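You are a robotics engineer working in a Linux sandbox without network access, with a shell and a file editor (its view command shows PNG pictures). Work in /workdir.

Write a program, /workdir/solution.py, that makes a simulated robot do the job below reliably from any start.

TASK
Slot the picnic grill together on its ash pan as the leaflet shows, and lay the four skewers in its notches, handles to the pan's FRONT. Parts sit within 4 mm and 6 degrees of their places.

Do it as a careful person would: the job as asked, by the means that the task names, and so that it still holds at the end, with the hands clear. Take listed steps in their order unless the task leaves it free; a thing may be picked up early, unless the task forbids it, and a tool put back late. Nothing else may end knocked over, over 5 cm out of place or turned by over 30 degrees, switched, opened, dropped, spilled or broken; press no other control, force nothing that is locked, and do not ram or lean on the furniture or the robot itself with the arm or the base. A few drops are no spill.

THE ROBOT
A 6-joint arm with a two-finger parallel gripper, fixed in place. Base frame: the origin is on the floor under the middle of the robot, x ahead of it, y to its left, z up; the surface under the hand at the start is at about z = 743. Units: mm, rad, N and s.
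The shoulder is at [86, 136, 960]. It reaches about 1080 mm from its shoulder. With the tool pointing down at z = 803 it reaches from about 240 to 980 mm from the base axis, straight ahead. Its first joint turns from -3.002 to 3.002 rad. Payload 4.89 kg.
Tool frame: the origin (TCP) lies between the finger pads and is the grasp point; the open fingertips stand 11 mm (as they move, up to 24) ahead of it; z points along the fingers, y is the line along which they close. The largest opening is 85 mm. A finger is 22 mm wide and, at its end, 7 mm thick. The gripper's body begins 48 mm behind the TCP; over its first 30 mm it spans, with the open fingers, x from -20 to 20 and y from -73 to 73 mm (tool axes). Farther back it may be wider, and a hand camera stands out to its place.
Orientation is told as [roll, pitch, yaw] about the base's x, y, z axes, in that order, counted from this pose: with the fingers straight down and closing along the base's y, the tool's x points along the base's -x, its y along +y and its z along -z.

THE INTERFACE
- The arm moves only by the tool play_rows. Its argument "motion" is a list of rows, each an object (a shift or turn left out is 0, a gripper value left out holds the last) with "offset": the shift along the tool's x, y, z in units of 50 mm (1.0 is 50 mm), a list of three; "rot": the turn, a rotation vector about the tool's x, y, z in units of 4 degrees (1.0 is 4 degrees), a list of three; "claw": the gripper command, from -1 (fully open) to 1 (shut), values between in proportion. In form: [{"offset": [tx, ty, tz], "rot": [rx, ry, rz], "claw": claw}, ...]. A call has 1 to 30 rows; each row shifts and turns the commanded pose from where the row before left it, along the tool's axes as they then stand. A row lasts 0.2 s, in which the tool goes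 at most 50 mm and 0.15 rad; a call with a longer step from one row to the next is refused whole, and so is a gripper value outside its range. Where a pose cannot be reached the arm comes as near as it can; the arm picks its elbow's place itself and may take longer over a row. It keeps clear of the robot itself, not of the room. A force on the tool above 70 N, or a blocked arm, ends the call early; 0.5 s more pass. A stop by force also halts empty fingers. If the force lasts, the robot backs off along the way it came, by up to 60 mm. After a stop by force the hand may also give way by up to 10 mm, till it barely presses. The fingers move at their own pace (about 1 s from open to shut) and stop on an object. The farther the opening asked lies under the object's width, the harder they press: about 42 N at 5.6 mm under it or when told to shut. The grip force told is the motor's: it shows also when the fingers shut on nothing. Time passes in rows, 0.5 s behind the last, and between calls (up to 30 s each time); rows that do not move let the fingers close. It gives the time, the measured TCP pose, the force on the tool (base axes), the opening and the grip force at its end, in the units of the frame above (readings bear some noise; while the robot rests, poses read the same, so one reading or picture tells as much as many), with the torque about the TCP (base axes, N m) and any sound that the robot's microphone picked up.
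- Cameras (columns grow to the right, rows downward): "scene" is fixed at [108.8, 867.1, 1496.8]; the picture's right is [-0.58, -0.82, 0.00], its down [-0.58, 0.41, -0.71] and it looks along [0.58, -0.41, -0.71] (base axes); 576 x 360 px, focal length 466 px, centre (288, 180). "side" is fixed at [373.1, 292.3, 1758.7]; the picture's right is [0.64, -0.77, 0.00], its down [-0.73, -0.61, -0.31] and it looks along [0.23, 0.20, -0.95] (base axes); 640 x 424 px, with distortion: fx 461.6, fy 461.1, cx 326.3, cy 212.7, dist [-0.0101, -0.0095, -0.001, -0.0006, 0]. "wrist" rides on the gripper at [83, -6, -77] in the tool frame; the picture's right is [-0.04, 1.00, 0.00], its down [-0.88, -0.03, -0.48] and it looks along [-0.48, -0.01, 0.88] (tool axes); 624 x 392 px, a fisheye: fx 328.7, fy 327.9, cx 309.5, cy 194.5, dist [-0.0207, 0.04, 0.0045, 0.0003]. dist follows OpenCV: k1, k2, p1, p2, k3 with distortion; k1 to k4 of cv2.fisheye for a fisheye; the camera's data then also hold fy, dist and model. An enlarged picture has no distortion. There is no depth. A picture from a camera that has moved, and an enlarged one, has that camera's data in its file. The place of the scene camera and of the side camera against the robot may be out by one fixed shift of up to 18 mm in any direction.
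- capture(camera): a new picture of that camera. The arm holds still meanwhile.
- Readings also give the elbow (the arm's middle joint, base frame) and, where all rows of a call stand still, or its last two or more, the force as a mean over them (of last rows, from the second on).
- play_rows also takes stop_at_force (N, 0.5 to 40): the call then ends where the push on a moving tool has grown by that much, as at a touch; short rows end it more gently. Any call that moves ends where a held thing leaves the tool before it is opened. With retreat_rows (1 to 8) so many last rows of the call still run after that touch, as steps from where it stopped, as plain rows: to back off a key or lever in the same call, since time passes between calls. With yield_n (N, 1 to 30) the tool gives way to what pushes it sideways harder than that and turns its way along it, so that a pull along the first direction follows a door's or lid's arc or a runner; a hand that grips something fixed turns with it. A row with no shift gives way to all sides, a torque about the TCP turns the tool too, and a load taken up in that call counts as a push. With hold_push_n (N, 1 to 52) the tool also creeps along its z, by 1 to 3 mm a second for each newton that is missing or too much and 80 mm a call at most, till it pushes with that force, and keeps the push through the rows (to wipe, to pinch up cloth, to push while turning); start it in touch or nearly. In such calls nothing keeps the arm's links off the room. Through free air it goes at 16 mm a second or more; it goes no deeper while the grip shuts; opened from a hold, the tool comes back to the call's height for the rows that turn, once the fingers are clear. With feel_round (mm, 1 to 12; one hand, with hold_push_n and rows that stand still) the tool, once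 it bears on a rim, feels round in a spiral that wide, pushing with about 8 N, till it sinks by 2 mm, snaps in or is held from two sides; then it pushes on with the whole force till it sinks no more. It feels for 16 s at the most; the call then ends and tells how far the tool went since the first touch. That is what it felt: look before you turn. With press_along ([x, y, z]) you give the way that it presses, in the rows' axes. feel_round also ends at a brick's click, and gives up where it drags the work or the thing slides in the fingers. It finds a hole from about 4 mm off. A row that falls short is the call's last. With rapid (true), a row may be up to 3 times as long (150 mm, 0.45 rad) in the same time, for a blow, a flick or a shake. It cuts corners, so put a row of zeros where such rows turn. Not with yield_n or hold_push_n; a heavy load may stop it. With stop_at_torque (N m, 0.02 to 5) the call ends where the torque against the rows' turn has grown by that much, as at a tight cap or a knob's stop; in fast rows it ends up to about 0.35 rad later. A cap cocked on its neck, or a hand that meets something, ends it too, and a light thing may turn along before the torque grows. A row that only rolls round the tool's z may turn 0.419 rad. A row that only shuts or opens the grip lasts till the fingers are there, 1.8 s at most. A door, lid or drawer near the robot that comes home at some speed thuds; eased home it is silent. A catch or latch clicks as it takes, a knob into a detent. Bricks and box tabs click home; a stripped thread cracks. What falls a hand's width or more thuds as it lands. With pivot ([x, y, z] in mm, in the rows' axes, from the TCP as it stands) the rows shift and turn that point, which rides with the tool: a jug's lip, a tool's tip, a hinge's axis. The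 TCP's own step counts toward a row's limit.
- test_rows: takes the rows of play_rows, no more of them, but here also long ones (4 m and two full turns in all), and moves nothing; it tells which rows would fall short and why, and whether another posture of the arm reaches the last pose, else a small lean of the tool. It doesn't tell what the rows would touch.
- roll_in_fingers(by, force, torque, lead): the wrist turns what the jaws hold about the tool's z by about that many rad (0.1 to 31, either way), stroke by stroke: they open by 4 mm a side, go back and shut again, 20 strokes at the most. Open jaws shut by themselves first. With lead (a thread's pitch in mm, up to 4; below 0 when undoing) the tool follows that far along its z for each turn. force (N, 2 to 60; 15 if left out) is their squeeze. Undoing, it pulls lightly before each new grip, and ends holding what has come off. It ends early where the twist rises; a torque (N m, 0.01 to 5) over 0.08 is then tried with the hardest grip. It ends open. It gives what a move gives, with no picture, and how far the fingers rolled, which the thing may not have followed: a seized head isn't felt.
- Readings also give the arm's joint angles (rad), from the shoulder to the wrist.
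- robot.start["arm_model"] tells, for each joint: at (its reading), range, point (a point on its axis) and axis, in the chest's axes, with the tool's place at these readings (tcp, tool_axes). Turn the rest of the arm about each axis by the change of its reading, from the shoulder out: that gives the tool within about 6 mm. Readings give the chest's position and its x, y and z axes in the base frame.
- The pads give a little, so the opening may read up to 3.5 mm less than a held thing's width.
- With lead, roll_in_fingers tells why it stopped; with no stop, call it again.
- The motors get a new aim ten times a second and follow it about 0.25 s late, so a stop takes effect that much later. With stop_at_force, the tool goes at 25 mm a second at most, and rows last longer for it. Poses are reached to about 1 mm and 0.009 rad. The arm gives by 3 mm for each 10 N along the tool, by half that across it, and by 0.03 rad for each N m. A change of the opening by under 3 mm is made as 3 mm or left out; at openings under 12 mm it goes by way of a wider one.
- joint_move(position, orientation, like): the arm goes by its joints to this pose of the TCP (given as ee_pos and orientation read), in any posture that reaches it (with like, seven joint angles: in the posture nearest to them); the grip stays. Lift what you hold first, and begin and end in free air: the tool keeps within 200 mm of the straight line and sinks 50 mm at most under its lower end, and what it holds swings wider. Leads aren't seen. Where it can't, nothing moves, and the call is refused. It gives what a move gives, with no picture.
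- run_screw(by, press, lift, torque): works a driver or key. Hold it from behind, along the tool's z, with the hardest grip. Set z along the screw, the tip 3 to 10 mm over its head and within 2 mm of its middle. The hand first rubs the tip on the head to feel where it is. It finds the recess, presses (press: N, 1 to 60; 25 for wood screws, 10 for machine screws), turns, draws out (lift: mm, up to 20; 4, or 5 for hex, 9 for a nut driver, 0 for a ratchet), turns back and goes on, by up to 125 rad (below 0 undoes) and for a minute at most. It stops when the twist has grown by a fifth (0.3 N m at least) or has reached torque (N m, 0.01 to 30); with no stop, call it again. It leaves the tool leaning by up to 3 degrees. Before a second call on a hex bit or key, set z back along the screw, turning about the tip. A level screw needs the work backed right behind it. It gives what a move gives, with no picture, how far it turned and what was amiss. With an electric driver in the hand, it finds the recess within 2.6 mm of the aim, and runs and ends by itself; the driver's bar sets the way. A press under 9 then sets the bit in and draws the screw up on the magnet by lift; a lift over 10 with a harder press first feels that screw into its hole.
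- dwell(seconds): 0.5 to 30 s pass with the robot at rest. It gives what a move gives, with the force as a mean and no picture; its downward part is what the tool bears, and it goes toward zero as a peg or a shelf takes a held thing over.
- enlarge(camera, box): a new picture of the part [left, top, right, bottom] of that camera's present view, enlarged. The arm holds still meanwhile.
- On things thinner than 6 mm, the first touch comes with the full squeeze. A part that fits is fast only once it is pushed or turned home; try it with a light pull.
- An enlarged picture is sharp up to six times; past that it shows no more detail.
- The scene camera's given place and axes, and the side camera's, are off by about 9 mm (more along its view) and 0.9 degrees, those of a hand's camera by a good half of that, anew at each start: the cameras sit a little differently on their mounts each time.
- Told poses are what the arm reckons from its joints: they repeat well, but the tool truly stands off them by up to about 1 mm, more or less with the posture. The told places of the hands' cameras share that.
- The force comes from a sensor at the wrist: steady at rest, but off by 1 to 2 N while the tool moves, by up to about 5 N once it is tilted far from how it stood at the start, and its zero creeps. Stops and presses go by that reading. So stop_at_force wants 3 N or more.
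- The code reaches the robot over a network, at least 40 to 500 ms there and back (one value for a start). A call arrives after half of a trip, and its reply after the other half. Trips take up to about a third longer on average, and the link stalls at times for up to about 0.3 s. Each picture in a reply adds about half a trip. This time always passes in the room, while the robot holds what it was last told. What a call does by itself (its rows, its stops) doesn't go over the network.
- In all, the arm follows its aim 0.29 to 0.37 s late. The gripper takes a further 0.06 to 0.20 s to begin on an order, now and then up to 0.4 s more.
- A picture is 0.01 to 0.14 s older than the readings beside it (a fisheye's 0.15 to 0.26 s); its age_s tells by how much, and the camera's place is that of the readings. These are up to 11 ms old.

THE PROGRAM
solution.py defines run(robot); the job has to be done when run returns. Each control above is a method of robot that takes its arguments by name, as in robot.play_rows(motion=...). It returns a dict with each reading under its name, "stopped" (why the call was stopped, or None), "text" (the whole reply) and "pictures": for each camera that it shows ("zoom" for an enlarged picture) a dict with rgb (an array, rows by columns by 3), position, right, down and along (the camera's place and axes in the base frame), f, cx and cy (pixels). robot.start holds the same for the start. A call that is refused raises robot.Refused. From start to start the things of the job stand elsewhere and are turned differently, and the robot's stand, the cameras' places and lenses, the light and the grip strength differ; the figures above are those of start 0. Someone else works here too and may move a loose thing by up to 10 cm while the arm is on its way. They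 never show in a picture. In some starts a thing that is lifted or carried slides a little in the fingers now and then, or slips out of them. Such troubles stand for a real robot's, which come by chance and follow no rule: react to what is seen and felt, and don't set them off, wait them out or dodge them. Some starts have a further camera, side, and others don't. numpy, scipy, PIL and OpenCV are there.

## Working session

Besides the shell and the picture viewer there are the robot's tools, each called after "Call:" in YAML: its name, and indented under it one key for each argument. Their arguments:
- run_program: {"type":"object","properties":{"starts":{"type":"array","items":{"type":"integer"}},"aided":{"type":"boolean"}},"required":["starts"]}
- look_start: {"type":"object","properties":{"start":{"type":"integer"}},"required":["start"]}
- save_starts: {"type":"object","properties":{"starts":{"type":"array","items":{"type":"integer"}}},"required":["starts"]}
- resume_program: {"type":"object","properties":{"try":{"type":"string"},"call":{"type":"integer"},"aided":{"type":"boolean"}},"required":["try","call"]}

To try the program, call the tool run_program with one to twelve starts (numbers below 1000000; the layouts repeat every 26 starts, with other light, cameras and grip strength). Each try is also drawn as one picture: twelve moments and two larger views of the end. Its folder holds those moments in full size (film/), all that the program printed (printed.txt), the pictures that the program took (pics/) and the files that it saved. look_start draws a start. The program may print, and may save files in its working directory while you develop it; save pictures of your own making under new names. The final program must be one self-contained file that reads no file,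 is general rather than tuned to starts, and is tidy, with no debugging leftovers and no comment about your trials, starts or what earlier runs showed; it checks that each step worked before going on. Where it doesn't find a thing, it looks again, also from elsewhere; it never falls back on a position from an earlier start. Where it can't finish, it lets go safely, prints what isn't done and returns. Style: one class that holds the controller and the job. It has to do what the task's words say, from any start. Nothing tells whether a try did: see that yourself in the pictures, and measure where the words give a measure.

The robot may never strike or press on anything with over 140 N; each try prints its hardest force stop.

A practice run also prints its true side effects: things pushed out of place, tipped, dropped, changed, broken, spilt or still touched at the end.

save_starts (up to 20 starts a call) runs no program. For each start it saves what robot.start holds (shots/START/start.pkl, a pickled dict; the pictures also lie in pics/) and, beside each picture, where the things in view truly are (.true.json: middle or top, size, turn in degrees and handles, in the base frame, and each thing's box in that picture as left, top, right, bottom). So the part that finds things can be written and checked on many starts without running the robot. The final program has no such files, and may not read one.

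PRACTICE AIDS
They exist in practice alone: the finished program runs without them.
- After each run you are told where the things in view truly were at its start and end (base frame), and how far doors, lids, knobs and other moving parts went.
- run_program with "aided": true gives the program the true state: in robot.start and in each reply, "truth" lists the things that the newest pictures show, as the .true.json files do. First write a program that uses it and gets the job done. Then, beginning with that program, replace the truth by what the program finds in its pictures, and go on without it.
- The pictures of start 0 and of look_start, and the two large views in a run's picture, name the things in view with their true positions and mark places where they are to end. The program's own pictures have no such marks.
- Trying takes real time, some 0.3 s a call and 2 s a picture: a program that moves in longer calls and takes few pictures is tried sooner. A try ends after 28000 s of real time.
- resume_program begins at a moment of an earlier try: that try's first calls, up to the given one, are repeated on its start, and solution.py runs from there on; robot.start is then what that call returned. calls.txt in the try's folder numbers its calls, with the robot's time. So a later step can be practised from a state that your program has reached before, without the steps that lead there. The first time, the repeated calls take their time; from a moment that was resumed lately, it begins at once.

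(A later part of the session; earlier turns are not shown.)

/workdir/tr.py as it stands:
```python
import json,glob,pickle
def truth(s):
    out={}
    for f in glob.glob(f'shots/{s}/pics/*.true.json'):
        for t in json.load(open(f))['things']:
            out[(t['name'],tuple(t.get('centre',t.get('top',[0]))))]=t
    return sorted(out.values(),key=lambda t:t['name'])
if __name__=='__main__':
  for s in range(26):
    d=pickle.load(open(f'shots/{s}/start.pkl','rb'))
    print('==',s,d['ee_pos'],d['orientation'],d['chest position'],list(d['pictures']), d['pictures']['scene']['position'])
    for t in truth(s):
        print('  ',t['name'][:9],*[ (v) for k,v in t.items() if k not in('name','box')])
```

View /workdir/pics/m1.png

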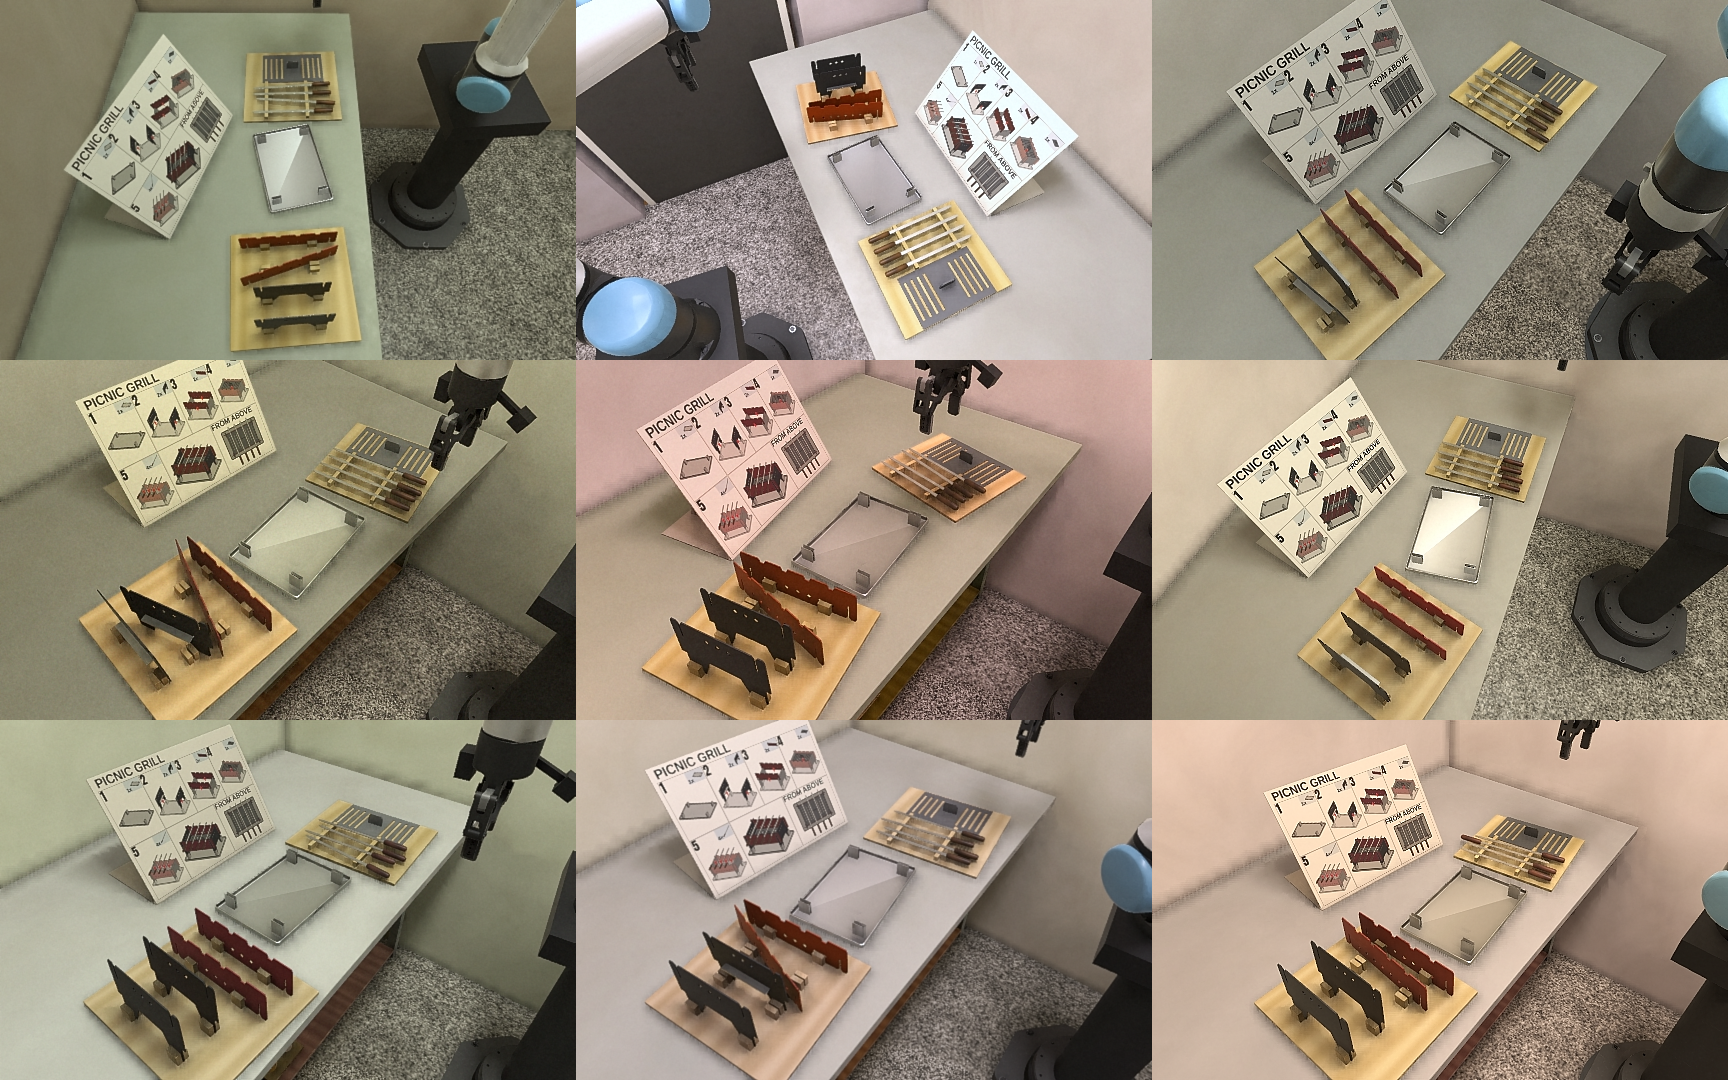

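View /workdir/pics/m2.png

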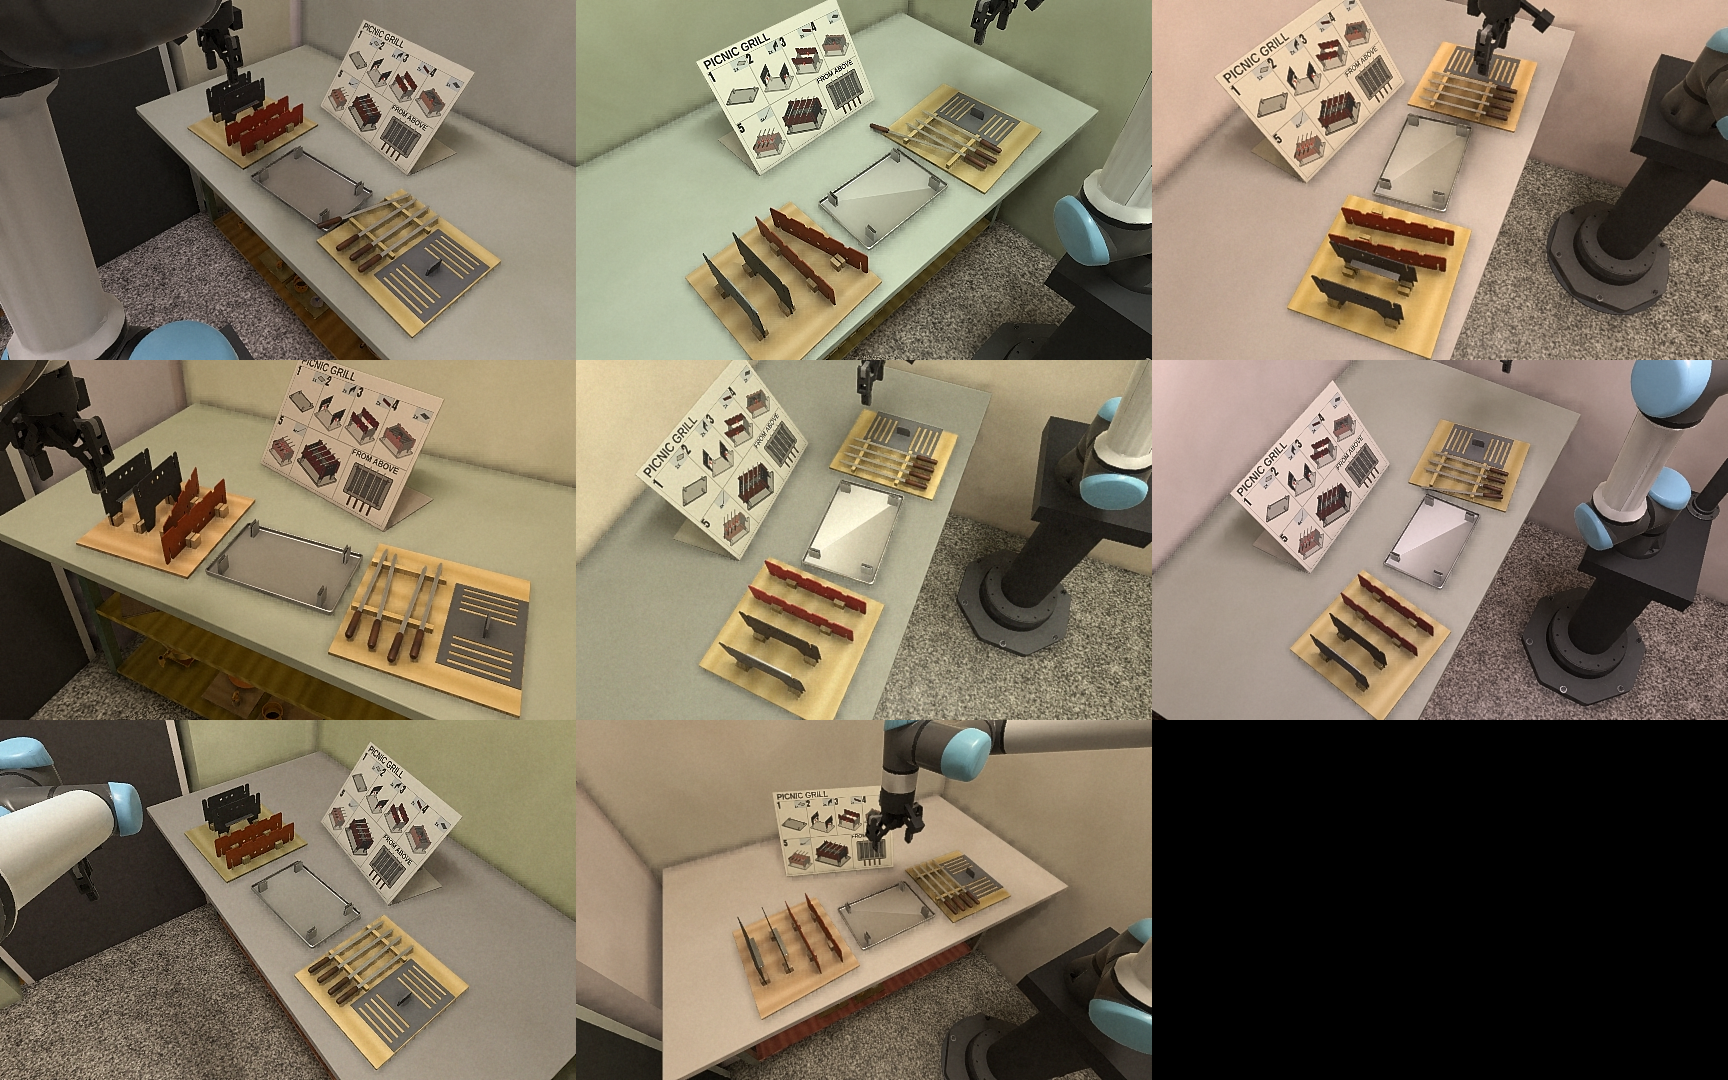

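```bash
cd /workdir && cat > base.py <<'E'
import numpy as np, cv2, pickle, time
from scipy.spatial.transform import Rotation as Rot
R0=np.diag([-1.,1.,-1.])
def rz(a): return Rot.from_rotvec([0,0,a]).as_matrix()
def down(yaw,pitch=0.,roll=0.):
    return Rot.from_euler('xyz',[roll,pitch,yaw]).as_matrix()@R0
class B:
    def __init__(s,robot):
        s.r=robot; s.n=0; s.note(robot.start)
    def note(s,o):
        s.o=o
        if 'ee_pos' in o:
            s.p=np.array(o['ee_pos'],float); s.R=Rot.from_euler('xyz',o['orientation']).as_matrix()@R0
        return o
    def go(s,p,R=None,claw=None,step=45,**kw):
        p=np.array(p,float); R=s.R if R is None else R
        rv=Rot.from_matrix(s.R.T@R).as_rotvec()
        n=int(max(1,np.ceil(np.linalg.norm(p-s.p)/step),np.ceil(np.linalg.norm(rv)/0.14)))
        rows=[];Rc=s.R.copy()
        for i in range(n):
            row={'offset':(Rc.T@(p-s.p)/n/50).tolist(),'rot':(np.degrees(rv)/n/4).tolist()}
            if claw is not None: row['claw']=claw
            rows.append(row); Rc=Rc@Rot.from_rotvec(rv/n).as_matrix()
        for i in range(0,n,30):
            o=s.note(s.r.play_rows(motion=rows[i:i+30],**kw))
            if o['stopped']: break
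        print('go',p.round(1),'->',s.p,'ang',np.degrees(Rot.from_matrix(s.R.T@R).as_rotvec()).round(2),'F',o['wrist_force'],'w',o['width'],o['stopped'],'t',o['t'],list(o.get('pictures',{})))
        return o
    def cap(s,name,cam='wrist',box=None):
        o=s.r.capture(camera=cam) if box is None else s.r.enlarge(camera=cam,box=box)
        p=list(o['pictures'].values())[0]
        cv2.imwrite(name+'.png',p['rgb'][...,::-1]); pickle.dump(dict(p,tcp=s.p,R=s.R,truth=o.get('truth')),open(name+'.pkl','wb'))
        return o
E
cat base.py > solution.py; cat >> solution.py <<'E'
def run(robot):
    b=B(robot)
    o=b.cap('leaf_side','side',[320,0,560,180]); print(o['text']); print({k:v for k,v in o['pictures']['zoom'].items() if k!='rgb'},o['pictures']['zoom']['rgb'].shape); print(list(o))
    o=b.go([740,470,1000],down(0,-0.6)); print(o['text']); print(o.get('truth'))
    b.go([740,470,1000],down(0,-0.6))
    o=b.cap('leaf'); print(o['text'])
    for i,(x,y) in enumerate([(100,0),(300,0),(100,130),(300,130)]):
        o=b.cap(f'leaf{i}',box=[x,y,x+230,y+150])
    print({k:v for k,v in o['pictures']['zoom'].items() if k!='rgb'},o['pictures']['zoom']['rgb'].shape)
    b.go([692,452,930],down(0.15,0.0)); b.cap('pan')
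    b.go([760,452,950],down(0.15,0.45)); b.cap('pan_top')
    b.go([560,432,850],down(0.15,-0.4)); b.cap('pan_front')
    b.go([560,432,1000],down(0.15,0))
    b.go([640,600,980],down(1.6,-0.2)); b.cap('rack')
    b.go([620,760,1020],down(0.1,0.)); b.cap('rack2')
    b.go([690,150,1020],down(0.1,0.))
    b.go([760,150,950],down(0.1,0.45)); b.cap('board')
E
```

```text
(no output)
```

Call:
run_program:
  starts: [0]
  aided: true

```text
start 0: the program ran to its end; ended at 23 s after 22 calls; force stops 0; side effects: none; picture: runs/003_start0/film.png
truly, at the start (base frame, mm): steel ash pan middle [692.0, 452.0, 762.0], turned -81.0 degrees; black end plate middle [623.0, 859.0, 814.0], turned -173.0 degrees; red side plate middle [612.0, 725.0, 789.0], turned 162.0 degrees; black end plate middle [632.0, 791.0, 814.0], turned -173.0 degrees; red side plate middle [650.0, 654.0, 789.0], turned -173.0 degrees; fire grate middle [700.0, 70.0, 767.0], turned 5.0 degrees; flat skewer middle [637.0, 273.0, 748.0], turned -85.0 degrees; flat skewer middle [687.0, 212.0, 765.0], turned -85.0 degrees; flat skewer middle [690.0, 181.0, 765.0], turned -85.0 degrees; flat skewer middle [693.0, 149.0, 765.0], turned -85.0 degrees; skewer board middle [694.0, 134.0, 754.0], turned -85.0 degrees
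truly, at the end (base frame, mm): steel ash pan middle [692.0, 452.0, 762.0], turned -81.0 degrees; black end plate middle [623.0, 859.0, 814.0], turned -173.0 degrees; red side plate middle [612.0, 725.0, 789.0], turned 162.0 degrees; black end plate middle [632.0, 791.0, 814.0], turned -173.0 degrees; red side plate middle [650.0, 654.0, 789.0], turned -173.0 degrees; fire grate middle [700.0, 70.0, 767.0], turned 5.0 degrees; flat skewer middle [637.0, 273.0, 748.0], turned -85.0 degrees; flat skewer middle [687.0, 212.0, 765.0], turned -85.0 degrees; flat skewer middle [690.0, 181.0, 765.0], turned -85.0 degrees; flat skewer middle [693.0, 149.0, 765.0], turned -85.0 degrees; skewer board middle [694.0, 134.0, 754.0], turned -85.0 degrees; picnic grill leaflet middle [986.0, 498.0, 875.0], turned -86.0 degrees
50.0, 654.0, 789.0], 'size': [256.0, 2.0, 73.0], 'yaw': -173.0, 'tilt': 0, 'foot_top_z': [752.0, 825.0]}, {'name': 'fire grate', 'centre': [700.0, 70.0, 767.0], 'size': [214.0, 137.0, 31.0], 'yaw': 5.0, 'tilt': 1, 'foot_top_z': [750.0, 784.0]}, {'name': 'flat skewer', 'centre': [637.0, 273.0, 748.0], 'size': [15.0, 264.0, 15.0], 'yaw': -85.0, 'tilt': 2, 'foot_top_z': [736.0, 759.0]}, {'name': 'flat skewer', 'centre': [687.0, 212.0, 765.0], 'size': [15.0, 264.0, 15.0], 'yaw': -85.0, 'tilt': 0, 'foot_top_z': [758.0, 773.0]}, {'name': 'flat skewer', 'centre': [690.0, 181.0, 765.0], 'size': [15.0, 264.0, 15.0], 'yaw': -85.0, 'tilt': 0, 'foot_top_z': [758.0, 773.0]}, {'name': 'flat skewer', 'centre': [693.0, 149.0, 765.0], 'size': [15.0, 264.0, 15.0], 'yaw': -85.0, 'tilt': 0, 'foot_top_z': [758.0, 773.0]}, {'name': 'picnic grill leaflet', 'centre': [986.0, 498.0, 875.0], 'size': [420.0, 193.0, 265.0], 'yaw': -86.0, 'tilt': 0, 'foot_top_z': [743.0, 1008.0]}, {'name':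 'plate rack', 'centre': [636.0, 758.0, 760.0], 'size': [293.0, 314.0, 35.0], 'yaw': -83.0, 'tilt': 0, 'foot_top_z': [743.0, 777.0]}, {'name': 'skewer board', 'centre': [694.0, 134.0, 754.0], 'size': [261.0, 322.0, 22.0], 'yaw': -85.0, 'tilt': 0, 'foot_top_z': [743.0, 764.0]}]
go [ 740.  470. 1000.] -> [ 739.8  469.4 1000.5] ang [ 0.07  0.23 -0.24] F [1.8, -0.3, 1.0] w 85.2 None t 4.2 []
taken
{'position': array([ 628.4,  462.8, 1016.7]), 'right': array([0.031 , 0.9992, 0.0266]), 'down': array([ 0.4527, -0.0377,  0.8909]), 'along': array([ 0.8911, -0.0157, -0.4534]), 'f': 737.8, 'cx': 21.6, 'cy': 282.0, 'age_s': 0.232} (624, 624, 3)
go [692. 452. 930.] -> [692.  451.9 930.3] ang [ 0.11 -0.11  0.23] F [0.5, -0.4, 0.0] w 85.2 None t 6.8 []
go [760. 452. 950.] -> [739.4 451.6 943.5] ang [-0.16  8.19  0.1 ] F [-2.8, -0.2, -1.1] w 85.2 None t 8.6 []
go [560. 432. 850.] -> [559.2 432.3 850.8] ang [ 0.09 -0.23  0.21] F [1.8, -0.2, 0.7] w 85.2 None t 10.9 []
go [ 560.  432. 1000.] -> [559.8 432.1 999.3] ang [ 0.17  0.4  -0.11] F [0.0, -1.9, -0.6] w 85.2 None t 12.6 []
go [640. 600. 980.] -> [640.2 599.  978.9] ang [ 0.12 -0.06 -0.28] F [0.8, -0.9, 0.5] w 85.2 None t 15.5 []
go [ 620.  760. 1020.] -> [ 627.3  696.4 1003.5] ang [ 3.45  3.64 33.41] F [0.2, -1.0, -0.3] w 85.2 None t 17.9 []
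go [ 690.  150. 1020.] -> [ 691.6  149.3 1020.8] ang [ 0.11 -0.11  0.06] F [0.3, -0.4, -1.0] w 85.2 None t 21.7 []
go [760. 150. 950.] -> [759.6 150.8 949.7] ang [-0.54  0.17  0.05] F [-3.2, -0.8, -1.1] w 85.2 None t 23.2 []
```

```bash
cd /workdir && ls runs/003_start0 runs/003_start0/*/; cut -c1-400 runs/003_start0/printed.txt; cut -c1-200 runs/003_start0/calls.txt
```

```text
runs/003_start0:
board.pkl
board.png
calls.txt
film
film.png
leaf.pkl
leaf.png
leaf0.pkl
leaf0.png
leaf1.pkl
leaf1.png
leaf2.pkl
leaf2.png
leaf3.pkl
leaf3.png
leaf_side.pkl
leaf_side.png
pan.pkl
pan.png
pan_front.pkl
pan_front.png
pan_top.pkl
pan_top.png
pics
printed.txt
rack.pkl
rack.png
rack2.pkl
rack2.png
solution.py

runs/003_start0/film/:
00_0s.png
01_0s.png
02_5s.png
03_5s.png
04_11s.png
05_11s.png
06_18s.png
07_18s.png
08_23s.png
09_23s.png
10_23s.png
11_23s.png

runs/003_start0/pics/:
000_scene.json
000_scene.png
000_side.json
000_side.png
000_wrist.json
000_wrist.png
001_zoom.json
001_zoom.png
004_wrist.json
004_wrist.png
005_zoom.json
005_zoom.png
006_zoom.json
006_zoom.png
007_zoom.json
007_zoom.png
008_zoom.json
008_zoom.png
011_wrist.json
011_wrist.png
013_wrist.json
013_wrist.png
016_wrist.json
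016_wrist.png
019_wrist.json
019_wrist.png
022_wrist.json
022_wrist.png
026_wrist.json
026_wrist.png
2.33 times; it has an f, cx and cy of its own
{'position': array([ 373.1,  292.3, 1758.7]), 'right': array([ 0.644, -0.765,  0.   ]), 'down': array([-0.7281, -0.6129, -0.3068]), 'along': array([ 0.2347,  0.1976, -0.9518]), 'f': 1074.6, 'cx': 53.2, 'cy': 498.4, 'age_s': 0.024} (422, 640, 3)
['stopped', 'text', '2.33 times; it has an f, cx and cy of its own', 'truth', 'pictures']
go [ 740.  470. 1000.] -> [739.9 469.9 999.5] ang [-0.29 -0.06  0.  ] F [2.5, -1.4, 1.3] w 85.2 None t 3.2 []
t: 3.2
ee_pos: [739.9, 469.9, 999.5]
orientation: [-0.005, -0.599, 0.0]
wrist_force: [2.5, -1.4, 1.3]
moment: [0.18, 0.48, 0.14]
width: 85.2
gripper_force: 0.0
joint angles: [0.527, 0.651, 0.0, 1.309, 2.491, 1.862, 0.449]
elbow: [278.9, 136.1, 1297.9]
joints allow a turn about the tool's z of: [2.618, -3.491]
chest position: [-0.1, -0.0, 960.2]
chest axes: [[1.0, 0.0001, 0.0], [-0.0001, 1.0, 0.0], [0.0, 0.0, 1.0]]
[{'name': 'steel ash pan', 'centre': [692.0, 452.0, 762.0], 'size': [283.0, 189.0, 38.0], 'yaw': -81.0, 'tilt': 0, 'foot_top_z': [743.0, 780.0]}, {'name': 'black end plate', 'centre': [623.0, 859.0, 814.0], 'size': [178.0, 16.0, 126.0], 'yaw': -173.0, 'tilt': 5, 'foot_top_z': [751.0, 878.0]}, {'name': 'red side plate', 'centre': [612.0, 725.0, 789.0], 'size': [256.0, 2.0, 73.0], 'yaw': 162.0, 'til
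go [ 740.  470. 1000.] -> [ 739.8  469.4 1000.5] ang [ 0.07  0.23 -0.24] F [1.8, -0.3, 1.0] w 85.2 None t 4.2 []
taken
{'position': array([ 628.4,  462.8, 1016.7]), 'right': array([0.031 , 0.9992, 0.0266]), 'down': array([ 0.4527, -0.0377,  0.8909]), 'along': array([ 0.8911, -0.0157, -0.4534]), 'f': 737.8, 'cx': 21.6, 'cy': 282.0, 'age_s': 0.232} (624, 624, 3)
go [692. 452. 930.] -> [692.  451.9 930.3] ang [ 0.11 -0.11  0.23] F [0.5, -0.4, 0.0] w 85.2 None t 6.8 []
go [760. 452. 950.] -> [739.4 451.6 943.5] ang [-0.16  8.19  0.1 ] F [-2.8, -0.2, -1.1] w 85.2 None t 8.6 []
go [560. 432. 850.] -> [559.2 432.3 850.8] ang [ 0.09 -0.23  0.21] F [1.8, -0.2, 0.7] w 85.2 None t 10.9 []
go [ 560.  432. 1000.] -> [559.8 432.1 999.3] ang [ 0.17  0.4  -0.11] F [0.0, -1.9, -0.6] w 85.2 None t 12.6 []
go [640. 600. 980.] -> [640.2 599.  978.9] ang [ 0.12 -0.06 -0.28] F [0.8, -0.9, 0.5] w 85.2 None t 15.5 []
go [ 620.  760. 1020.] -> [ 627.3  696.4 1003.5] ang [ 3.45  3.64 33.41] F [0.2, -1.0, -0.3] w 85.2 None t 17.9 []
go [ 690.  150. 1020.] -> [ 691.6  149.3 1020.8] ang [ 0.11 -0.11  0.06] F [0.3, -0.4, -1.0] w 85.2 None t 21.7 []
go [760. 150. 950.] -> [759.6 150.8 949.7] ang [-0.54  0.17  0.05] F [-3.2, -0.8, -1.1] w 85.2 None t 23.2 []
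1 0.1 s enlarge
2 3.2 s play_rows
3 4.2 s play_rows
4 4.3 s capture
5 4.5 s enlarge
6 4.7 s enlarge
7 4.8 s enlarge
8 5.0 s enlarge
9 6.8 s play_rows
10 7.0 s capture
11 8.6 s play_rows
12 8.7 s capture
13 10.9 s play_rows
14 11.0 s capture
15 12.6 s play_rows
16 15.5 s play_rows
17 15.7 s capture
18 17.9 s play_rows
19 18.0 s capture
20 21.7 s play_rows
21 23.2 s play_rows
22 23.4 s capture
```

```bash
cd /workdir && cat > mont.py <<'E'
import sys,cv2,numpy as np
def mont(files,out,cols=2,scale=1):
    ims=[cv2.imread(f) if isinstance(f,str) else f for f in files]
    h=max(i.shape[0] for i in ims);w=max(i.shape[1] for i in ims)
    rows=-(-len(ims)//cols); M=np.zeros((rows*h,cols*w,3),np.uint8)
    for k,i in enumerate(ims): M[k//cols*h:k//cols*h+i.shape[0],k%cols*w:k%cols*w+i.shape[1]]=i
    if scale!=1: M=cv2.resize(M,None,fx=scale,fy=scale,interpolation=cv2.INTER_CUBIC if scale>1 else cv2.INTER_AREA)
    cv2.imwrite(out,M)
if __name__=='__main__': mont(sys.argv[4:],sys.argv[1],int(sys.argv[2]),float(sys.argv[3]))
E
d=runs/003_start0; python3 mont.py pics/a.png 2 1 $d/leaf[0-3].png; python3 mont.py pics/b.png 2 1.3 $d/{pan,pan_top,pan_front,rack,rack2,board}.png
```

```text
(no output)
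```

View /workdir/pics/a.png

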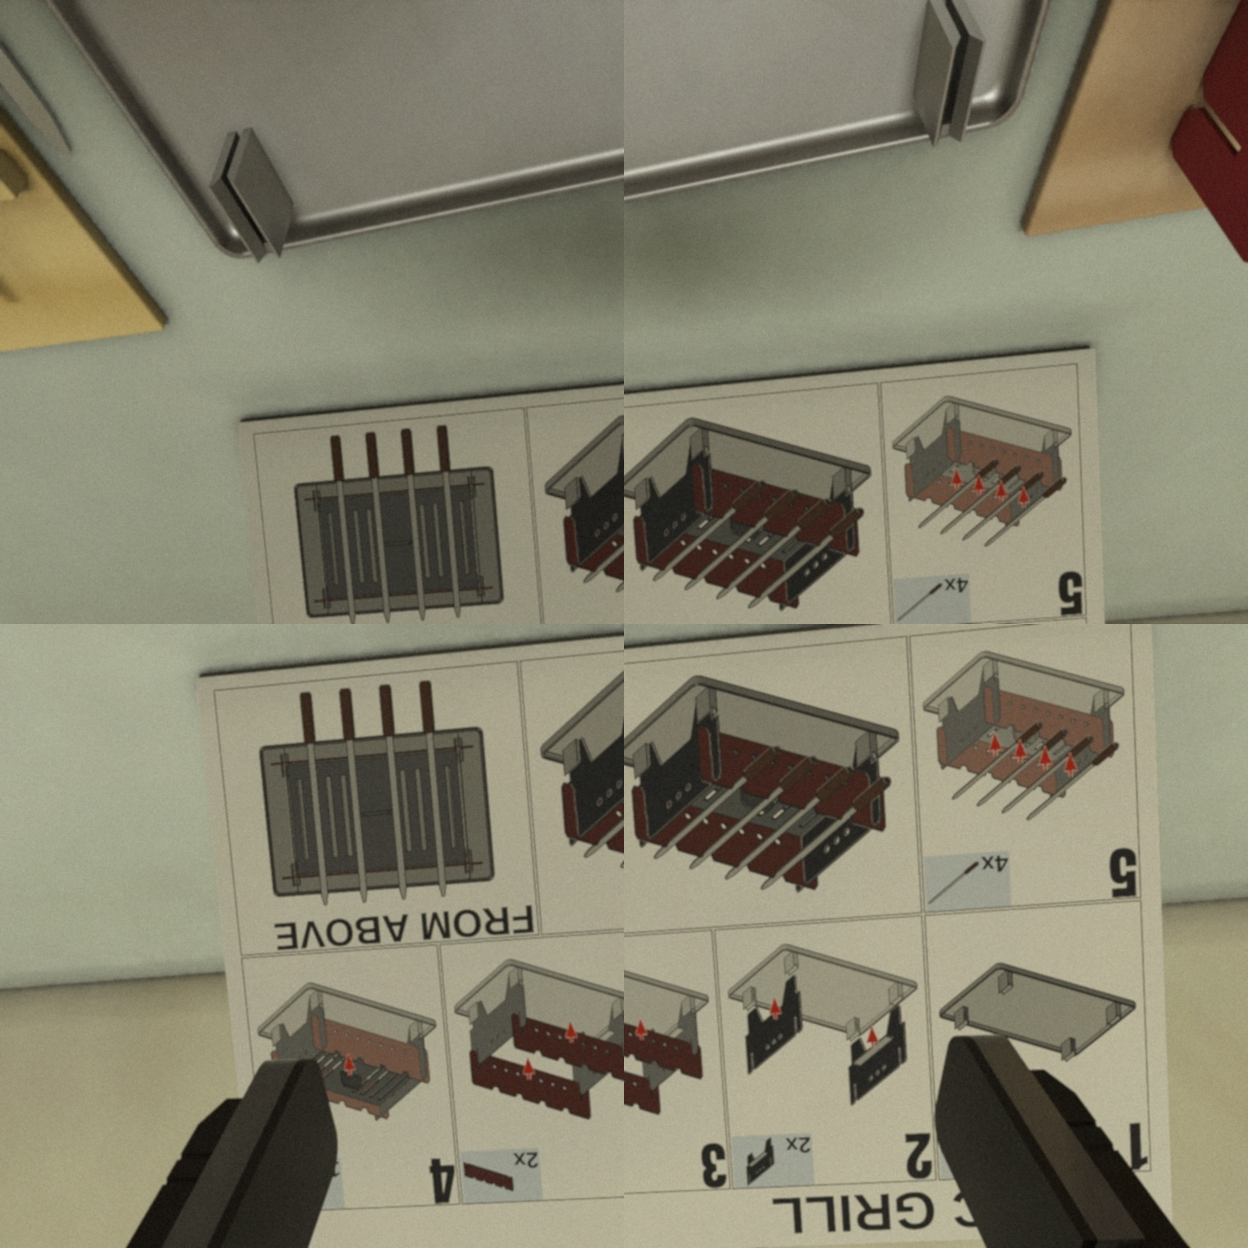

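View /workdir/pics/b.png

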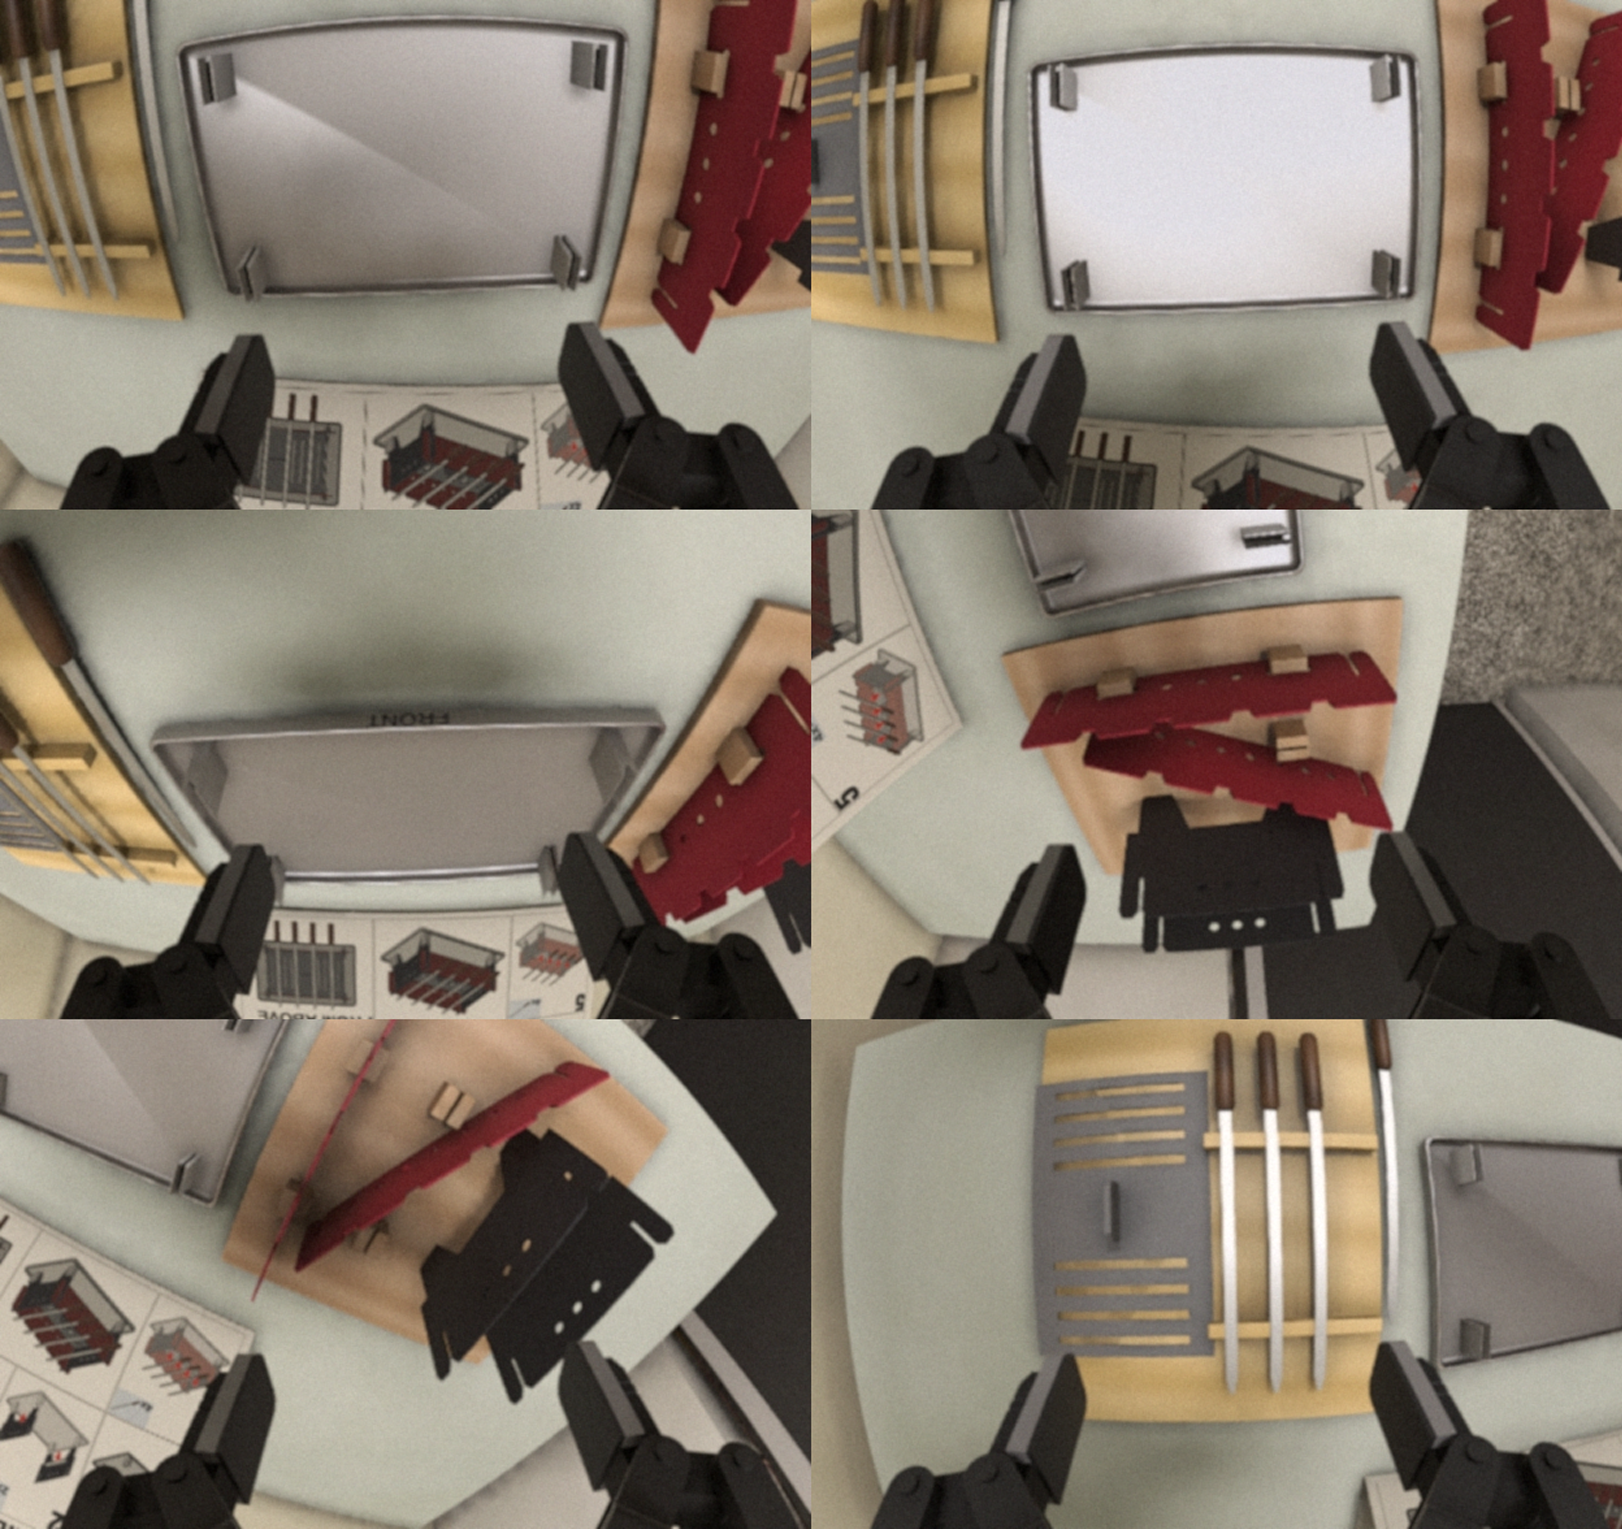

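Call:
save_starts:
  starts: [26,52,78,104,27,53,79,105,1000,1001,1002,1003,1004,1005,1006,1007,1008,1009,1010,1011]

```text
shots/26: start.pkl, pics/000_scene.true.json, pics/000_wrist.true.json, pics/000_side.true.json
shots/52: start.pkl, pics/000_scene.true.json, pics/000_wrist.true.json, pics/000_side.true.json
shots/78: start.pkl, pics/000_scene.true.json, pics/000_wrist.true.json, pics/000_side.true.json
shots/104: start.pkl, pics/000_scene.true.json, pics/000_wrist.true.json, pics/000_side.true.json
shots/27: start.pkl, pics/000_scene.true.json, pics/000_wrist.true.json, pics/000_side.true.json
shots/53: start.pkl, pics/000_scene.true.json, pics/000_wrist.true.json, pics/000_side.true.json
shots/79: start.pkl, pics/000_scene.true.json, pics/000_wrist.true.json, pics/000_side.true.json
shots/105: start.pkl, pics/000_scene.true.json, pics/000_wrist.true.json, pics/000_side.true.json
shots/1000: start.pkl, pics/000_scene.true.json, pics/000_wrist.true.json, pics/000_side.true.json
shots/1001: start.pkl, pics/000_scene.true.json, pics/000_wrist.true.json, pics/000_side.true.json
shots/1002: start.pkl, pics/000_scene.true.json, pics/000_wrist.true.json, pics/000_side.true.json
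shots/1003: start.pkl, pics/000_scene.true.json, pics/000_wrist.true.json, pics/000_side.true.json
shots/1004: start.pkl, pics/000_scene.true.json, pics/000_wrist.true.json, pics/000_side.true.json
shots/1005: start.pkl, pics/000_scene.true.json, pics/000_wrist.true.json, pics/000_side.true.json
shots/1006: start.pkl, pics/000_scene.true.json, pics/000_wrist.true.json, pics/000_side.true.json
shots/1007: start.pkl, pics/000_scene.true.json, pics/000_wrist.true.json, pics/000_side.true.json
shots/1008: start.pkl, pics/000_scene.true.json, pics/000_wrist.true.json, pics/000_side.true.json
shots/1009: start.pkl, pics/000_scene.true.json, pics/000_wrist.true.json, pics/000_side.true.json
shots/1010: start.pkl, pics/000_scene.true.json, pics/000_wrist.true.json, pics/000_side.true.json
shots/1011: start.pkl, pics/000_scene.true.json, pics/000_wrist.true.json, pics/000_side.true.json
```

```bash
cd /workdir && python3 -c "
from tr import *
for s in [0,26,52,78,1,27]:
    d=pickle.load(open(f'shots/{s}/start.pkl','rb'))
    w=d['pictures']['wrist']
    print('==',s,d['ee_pos'],list(d['pictures']), w['rgb'].shape,w['f'],w.get('model'),(w['position']-d['ee_pos']).round(1),w['along'])
    print('; '.join(t['name'][:5]+' %d %d %d y%d t%d L%d'%(*t['centre'],t['yaw'],t['tilt'],max(t['size'])) for t in truth(s)))
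import os
for s in sorted(map(int,os.listdir('shots'))):
    d=pickle.load(open(f'shots/{s}/start.pkl','rb'))
    w=d['pictures']['wrist']
    print(s,w['rgb'].shape[:2],w['f'],w.get('model'),(w['position']-d['ee_pos']).round(),w['along'].round(2),w['right'].round(2),[t['yaw'] for t in truth(s) if 'pan' in t['name']],len(d['pictures']))
"
```

```text
== 0 [592.2, 35.1, 1045.5] ['scene', 'wrist', 'side'] (392, 624, 3) 328.7 fisheye [-82.5  -6.8  76.9] [ 0.4741 -0.0152 -0.8804]
black 623 859 814 y-173 t5 L178; black 632 791 814 y-173 t5 L178; fire  700 70 767 y5 t1 L214; flat  637 273 748 y-85 t2 L264; flat  687 212 765 y-85 t0 L264; flat  690 181 765 y-85 t0 L264; flat  693 149 765 y-85 t0 L264; red s 612 725 789 y162 t0 L256; red s 650 654 789 y-173 t0 L256; skewe 694 134 754 y-85 t0 L322; steel 692 452 762 y-81 t0 L283
== 26 [567.1, 104.9, 1076.0] ['scene', 'wrist', 'side'] (392, 624, 3) 313.3 fisheye [-82.1  -0.8  77.6] [ 0.3972  0.0587 -0.9158]
black 623 859 814 y-173 t5 L178; black 632 791 814 y-173 t5 L178; fire  700 70 767 y5 t1 L214; flat  637 273 748 y-85 t2 L264; flat  687 212 765 y-85 t0 L264; flat  690 181 765 y-85 t0 L264; flat  693 149 765 y-85 t0 L264; red s 612 725 789 y162 t0 L256; red s 650 654 789 y-173 t0 L256; skewe 694 134 754 y-85 t0 L322; steel 692 452 762 y-81 t0 L283
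== 52 [632.5, 75.8, 1037.7] ['scene', 'wrist', 'side'] (392, 624, 3) 301.5 fisheye [-79.8   3.2  77.9] [ 0.4526 -0.0723 -0.8888]
black 623 859 814 y-173 t5 L178; black 632 791 814 y-173 t5 L178; fire  700 70 767 y5 t1 L214; flat  637 273 748 y-85 t2 L264; flat  687 212 765 y-85 t0 L264; flat  690 181 765 y-85 t0 L264; flat  693 149 765 y-85 t0 L264; red s 612 725 789 y162 t0 L256; red s 650 654 789 y-173 t0 L256; skewe 694 134 754 y-85 t0 L322; steel 692 452 762 y-81 t0 L283
== 78 [553.3, 88.9, 1025.7] ['scene', 'wrist', 'side'] (392, 624, 3) 333.0 fisheye [-74.4   2.2  73.9] [ 0.4609  0.0395 -0.8865]
black 623 859 814 y-173 t5 L178; black 632 791 814 y-173 t5 L178; fire  700 70 767 y5 t1 L214; flat  637 273 748 y-85 t2 L264; flat  687 212 765 y-85 t0 L264; flat  690 181 765 y-85 t0 L264; flat  693 149 765 y-85 t0 L264; red s 612 725 789 y162 t0 L256; red s 650 654 789 y-173 t0 L256; skewe 694 134 754 y-85 t0 L322; steel 692 452 762 y-81 t0 L283
== 1 [251.1, 385.9, 1008.5] ['scene', 'wrist'] (392, 624, 3) 307.1 fisheye [-77.    4.5  79.3] [ 0.3707  0.0669 -0.9263]
black 584 855 805 y-1 t1 L167; black 583 791 805 y-1 t1 L167; fire  641 51 761 y-178 t0 L201; flat  635 231 762 y-88 t0 L248; flat  645 199 762 y-88 t0 L248; flat  637 165 762 y-88 t0 L248; flat  649 138 762 y-89 t0 L248; red s 587 736 780 y19 t0 L240; red s 581 666 780 y179 t0 L240; steel 639 414 755 y-84 t0 L265
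== 27 [288.8, 336.8, 1042.7] ['scene', 'wrist', 'side'] (392, 624, 3) 332.3 fisheye [-84.6  -1.   78.3] [ 0.3534 -0.0306 -0.935 ]
black 584 855 805 y-1 t1 L167; black 583 791 805 y-1 t1 L167; fire  641 50 761 y-178 t0 L201; flat  635 230 762 y-88 t0 L248; flat  645 199 762 y-89 t0 L248; flat  637 165 762 y-88 t0 L248; flat  649 138 762 y-89 t0 L248; red s 587 736 780 y19 t0 L240; red s 581 666 780 y179 t0 L240; steel 639 414 755 y-84 t0 L265
0 (392, 624) 328.7 fisheye [-83.  -7.  77.] [ 0.47 -0.02 -0.88] [0.04 1.   0.  ] [-81.0] 3
1 (392, 624) 307.1 fisheye [-77.   4.  79.] [ 0.37  0.07 -0.93] [-0.07  1.    0.04] [-84.0] 2
2 (392, 624) 341.9 fisheye [-82.  -2.  77.] [ 0.5  -0.04 -0.86] [ 0.07  1.   -0.01] [-84.0] 3
3 (392, 624) 331.2 fisheye [-75.  -2.  78.] [ 0.36 -0.01 -0.93] [0.05 1.   0.01] [-87.0] 3
4 (392, 624) 347.5 fisheye [-77.  -7.  75.] [ 0.46 -0.03 -0.89] [-0.08  0.99 -0.07] [-101.0] 3
5 (392, 624) 330.0 fisheye [-80.  -6.  76.] [ 0.36 -0.04 -0.93] [0.1  0.99 0.  ] [-82.0] 3
6 (392, 624) 310.8 fisheye [-81.  -2.  80.] [ 0.5  -0.06 -0.86] [ 0.05  1.   -0.04] [-83.0] 3
7 (392, 624) 318.5 fisheye [-76.  -0.  75.] [ 0.42  0.06 -0.9 ] [0.01 1.   0.08] [-85.0] 3
8 (392, 624) 328.8 fisheye [-80.   4.  76.] [ 0.44 -0.05 -0.9 ] [ 0.1   0.99 -0.01] [-80.0] 3
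9 (392, 624) 303.9 fisheye [-77.  -7.  79.] [ 0.41 -0.03 -0.91] [-0.06  1.   -0.06] [-81.0] 3
10 (392, 624) 333.6 fisheye [-76.   0.  78.] [ 0.5   0.   -0.87] [-0.04  1.   -0.02] [-81.0] 3
11 (392, 624) 328.2 fisheye [-83.   4.  79.] [ 0.47 -0.04 -0.88] [-0.01  1.   -0.05] [-90.0] 3
12 (392, 624) 333.0 fisheye [-81.  -6.  80.] [ 0.48 -0.01 -0.88] [-0.04  1.   -0.03] [-83.0] 3
13 (392, 624) 336.4 fisheye [-76.   2.  76.] [ 0.36  0.02 -0.93] [-0.09  1.   -0.01] [-82.0] 3
14 (392, 624) 335.7 fisheye [-75.   4.  77.] [ 0.36  0.03 -0.93] [-0.02  1.    0.03] [-82.0] 3
15 (392, 624) 318.2 fisheye [-76.  -7.  75.] [ 0.41 -0.06 -0.91] [ 0.06  1.   -0.04] [-96.0] 3
16 (392, 624) 317.6 fisheye [-77.   4.  79.] [ 0.38  0.   -0.93] [0.06 1.   0.03] [-85.0] 3
17 (392, 624) 320.0 fisheye [-76.  -5.  74.] [ 0.43 -0.02 -0.9 ] [-0.07  1.   -0.05] [-79.0] 3
18 (392, 624) 318.3 fisheye [-85.  -4.  81.] [ 0.38  0.05 -0.92] [-0.07  1.    0.02] [-82.0] 3
19 (392, 624) 290.1 fisheye [-83.  -6.  79.] [ 0.46 -0.01 -0.89] [-0.08  1.   -0.05] [-92.0] 3
20 (392, 624) 330.8 fisheye [-78.  -6.  81.] [ 0.37  0.07 -0.93] [-0.03  1.    0.06] [-80.0] 3
21 (392, 624) 299.3 fisheye [-78.   2.  75.] [ 0.37  0.03 -0.93] [-0.04  1.    0.02] [-93.0] 3
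22 (392, 624) 330.6 fisheye [-77.  -3.  80.] [ 0.41  0.07 -0.91] [-0.05  1.    0.05] [-91.0] 3
23 (392, 624) 311.8 fisheye [-82.  -4.  75.] [ 0.4   0.04 -0.92] [-0.05  1.    0.02] [-90.0] 3
24 (392, 624) 318.2 fisheye [-76.  -5.  77.] [ 0.5   0.07 -0.86] [-0.09  1.    0.03] [-79.0] 3
25 (392, 624) 335.2 fisheye [-78.   3.  78.] [ 0.42  0.04 -0.91] [0.06 1.   0.07] [-88.0] 3
26 (392, 624) 313.3 fisheye [-82.  -1.  78.] [ 0.4   0.06 -0.92] [0.   1.   0.06] [-81.0] 3
27 (392, 624) 332.3 fisheye [-85.  -1.  78.] [ 0.35 -0.03 -0.94] [-0.07  1.   -0.06] [-84.0] 3
52 (392, 624) 301.5 fisheye [-80.   3.  78.] [ 0.45 -0.07 -0.89] [ 0.11  0.99 -0.03] [-81.0] 3
53 (392, 624) 307.6 fisheye [-77.  -3.  80.] [ 0.37  0.06 -0.93] [0.06 0.99 0.09] [-84.0] 3
78 (392, 624) 333.0 fisheye [-74.   2.  74.] [ 0.46  0.04 -0.89] [-0.02  1.    0.04] [-81.0] 3
79 (392, 624) 293.1 fisheye [-75.  -2.  78.] [ 0.4  -0.03 -0.92] [0.07 1.   0.  ] [-84.0] 3
104 (392, 624) 315.1 fisheye [-82.   2.  76.] [ 0.38  0.04 -0.93] [-0.02  1.    0.04] [-81.0] 3
105 (392, 624) 325.2 fisheye [-76.   5.  76.] [ 0.42  0.05 -0.91] [-0.07  1.    0.02] [-84.0] 3
1000 (392, 624) 299.7 fisheye [-75.  -1.  76.] [ 0.39  0.05 -0.92] [-0.08  1.    0.02] [-83.0] 3
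1001 (392, 624) 337.9 fisheye [-77.  -6.  80.] [ 0.41  0.03 -0.91] [0.07 1.   0.07] [-82.0] 3
1002 (392, 624) 333.6 fisheye [-82.  -2.  76.] [ 0.51 -0.02 -0.86] [0.1  0.99 0.03] [-82.0] 3
1003 (392, 624) 324.1 fisheye [-76.   1.  74.] [ 0.45  0.04 -0.89] [-0.03  1.    0.03] [-96.0] 3
1004 (392, 624) 325.4 fisheye [-81.  -1.  78.] [ 0.37 -0.02 -0.93] [-0.02  1.   -0.03] [-85.0] 3
1005 (392, 624) 331.1 fisheye [-84.  -5.  80.] [ 0.41 -0.04 -0.91] [ 0.    1.   -0.04] [-79.0] 3
1006 (392, 624) 318.9 fisheye [-77.   1.  76.] [ 0.44  0.01 -0.9 ] [-0.04  1.   -0.  ] [-82.0] 3
1007 (392, 624) 334.0 fisheye [-80.  -5.  78.] [ 0.36  0.01 -0.93] [0.08 1.   0.04] [-92.0] 3
1008 (392, 624) 310.8 fisheye [-78.  -1.  75.] [ 0.43  0.01 -0.9 ] [-0.06  1.   -0.02] [-80.0] 3
1009 (392, 624) 331.3 fisheye [-78.   5.  76.] [ 0.42 -0.01 -0.91] [-0.04  1.   -0.03] [-93.0] 3
1010 (392, 624) 308.5 fisheye [-77.  -2.  74.] [ 0.47 -0.02 -0.88] [ 0.03  1.   -0.01] [-91.0] 3
1011 (392, 624) 340.0 fisheye [-81.  -3.  74.] [ 0.39 -0.01 -0.92] [ 0.02  1.   -0.  ] [-90.0] 3
```

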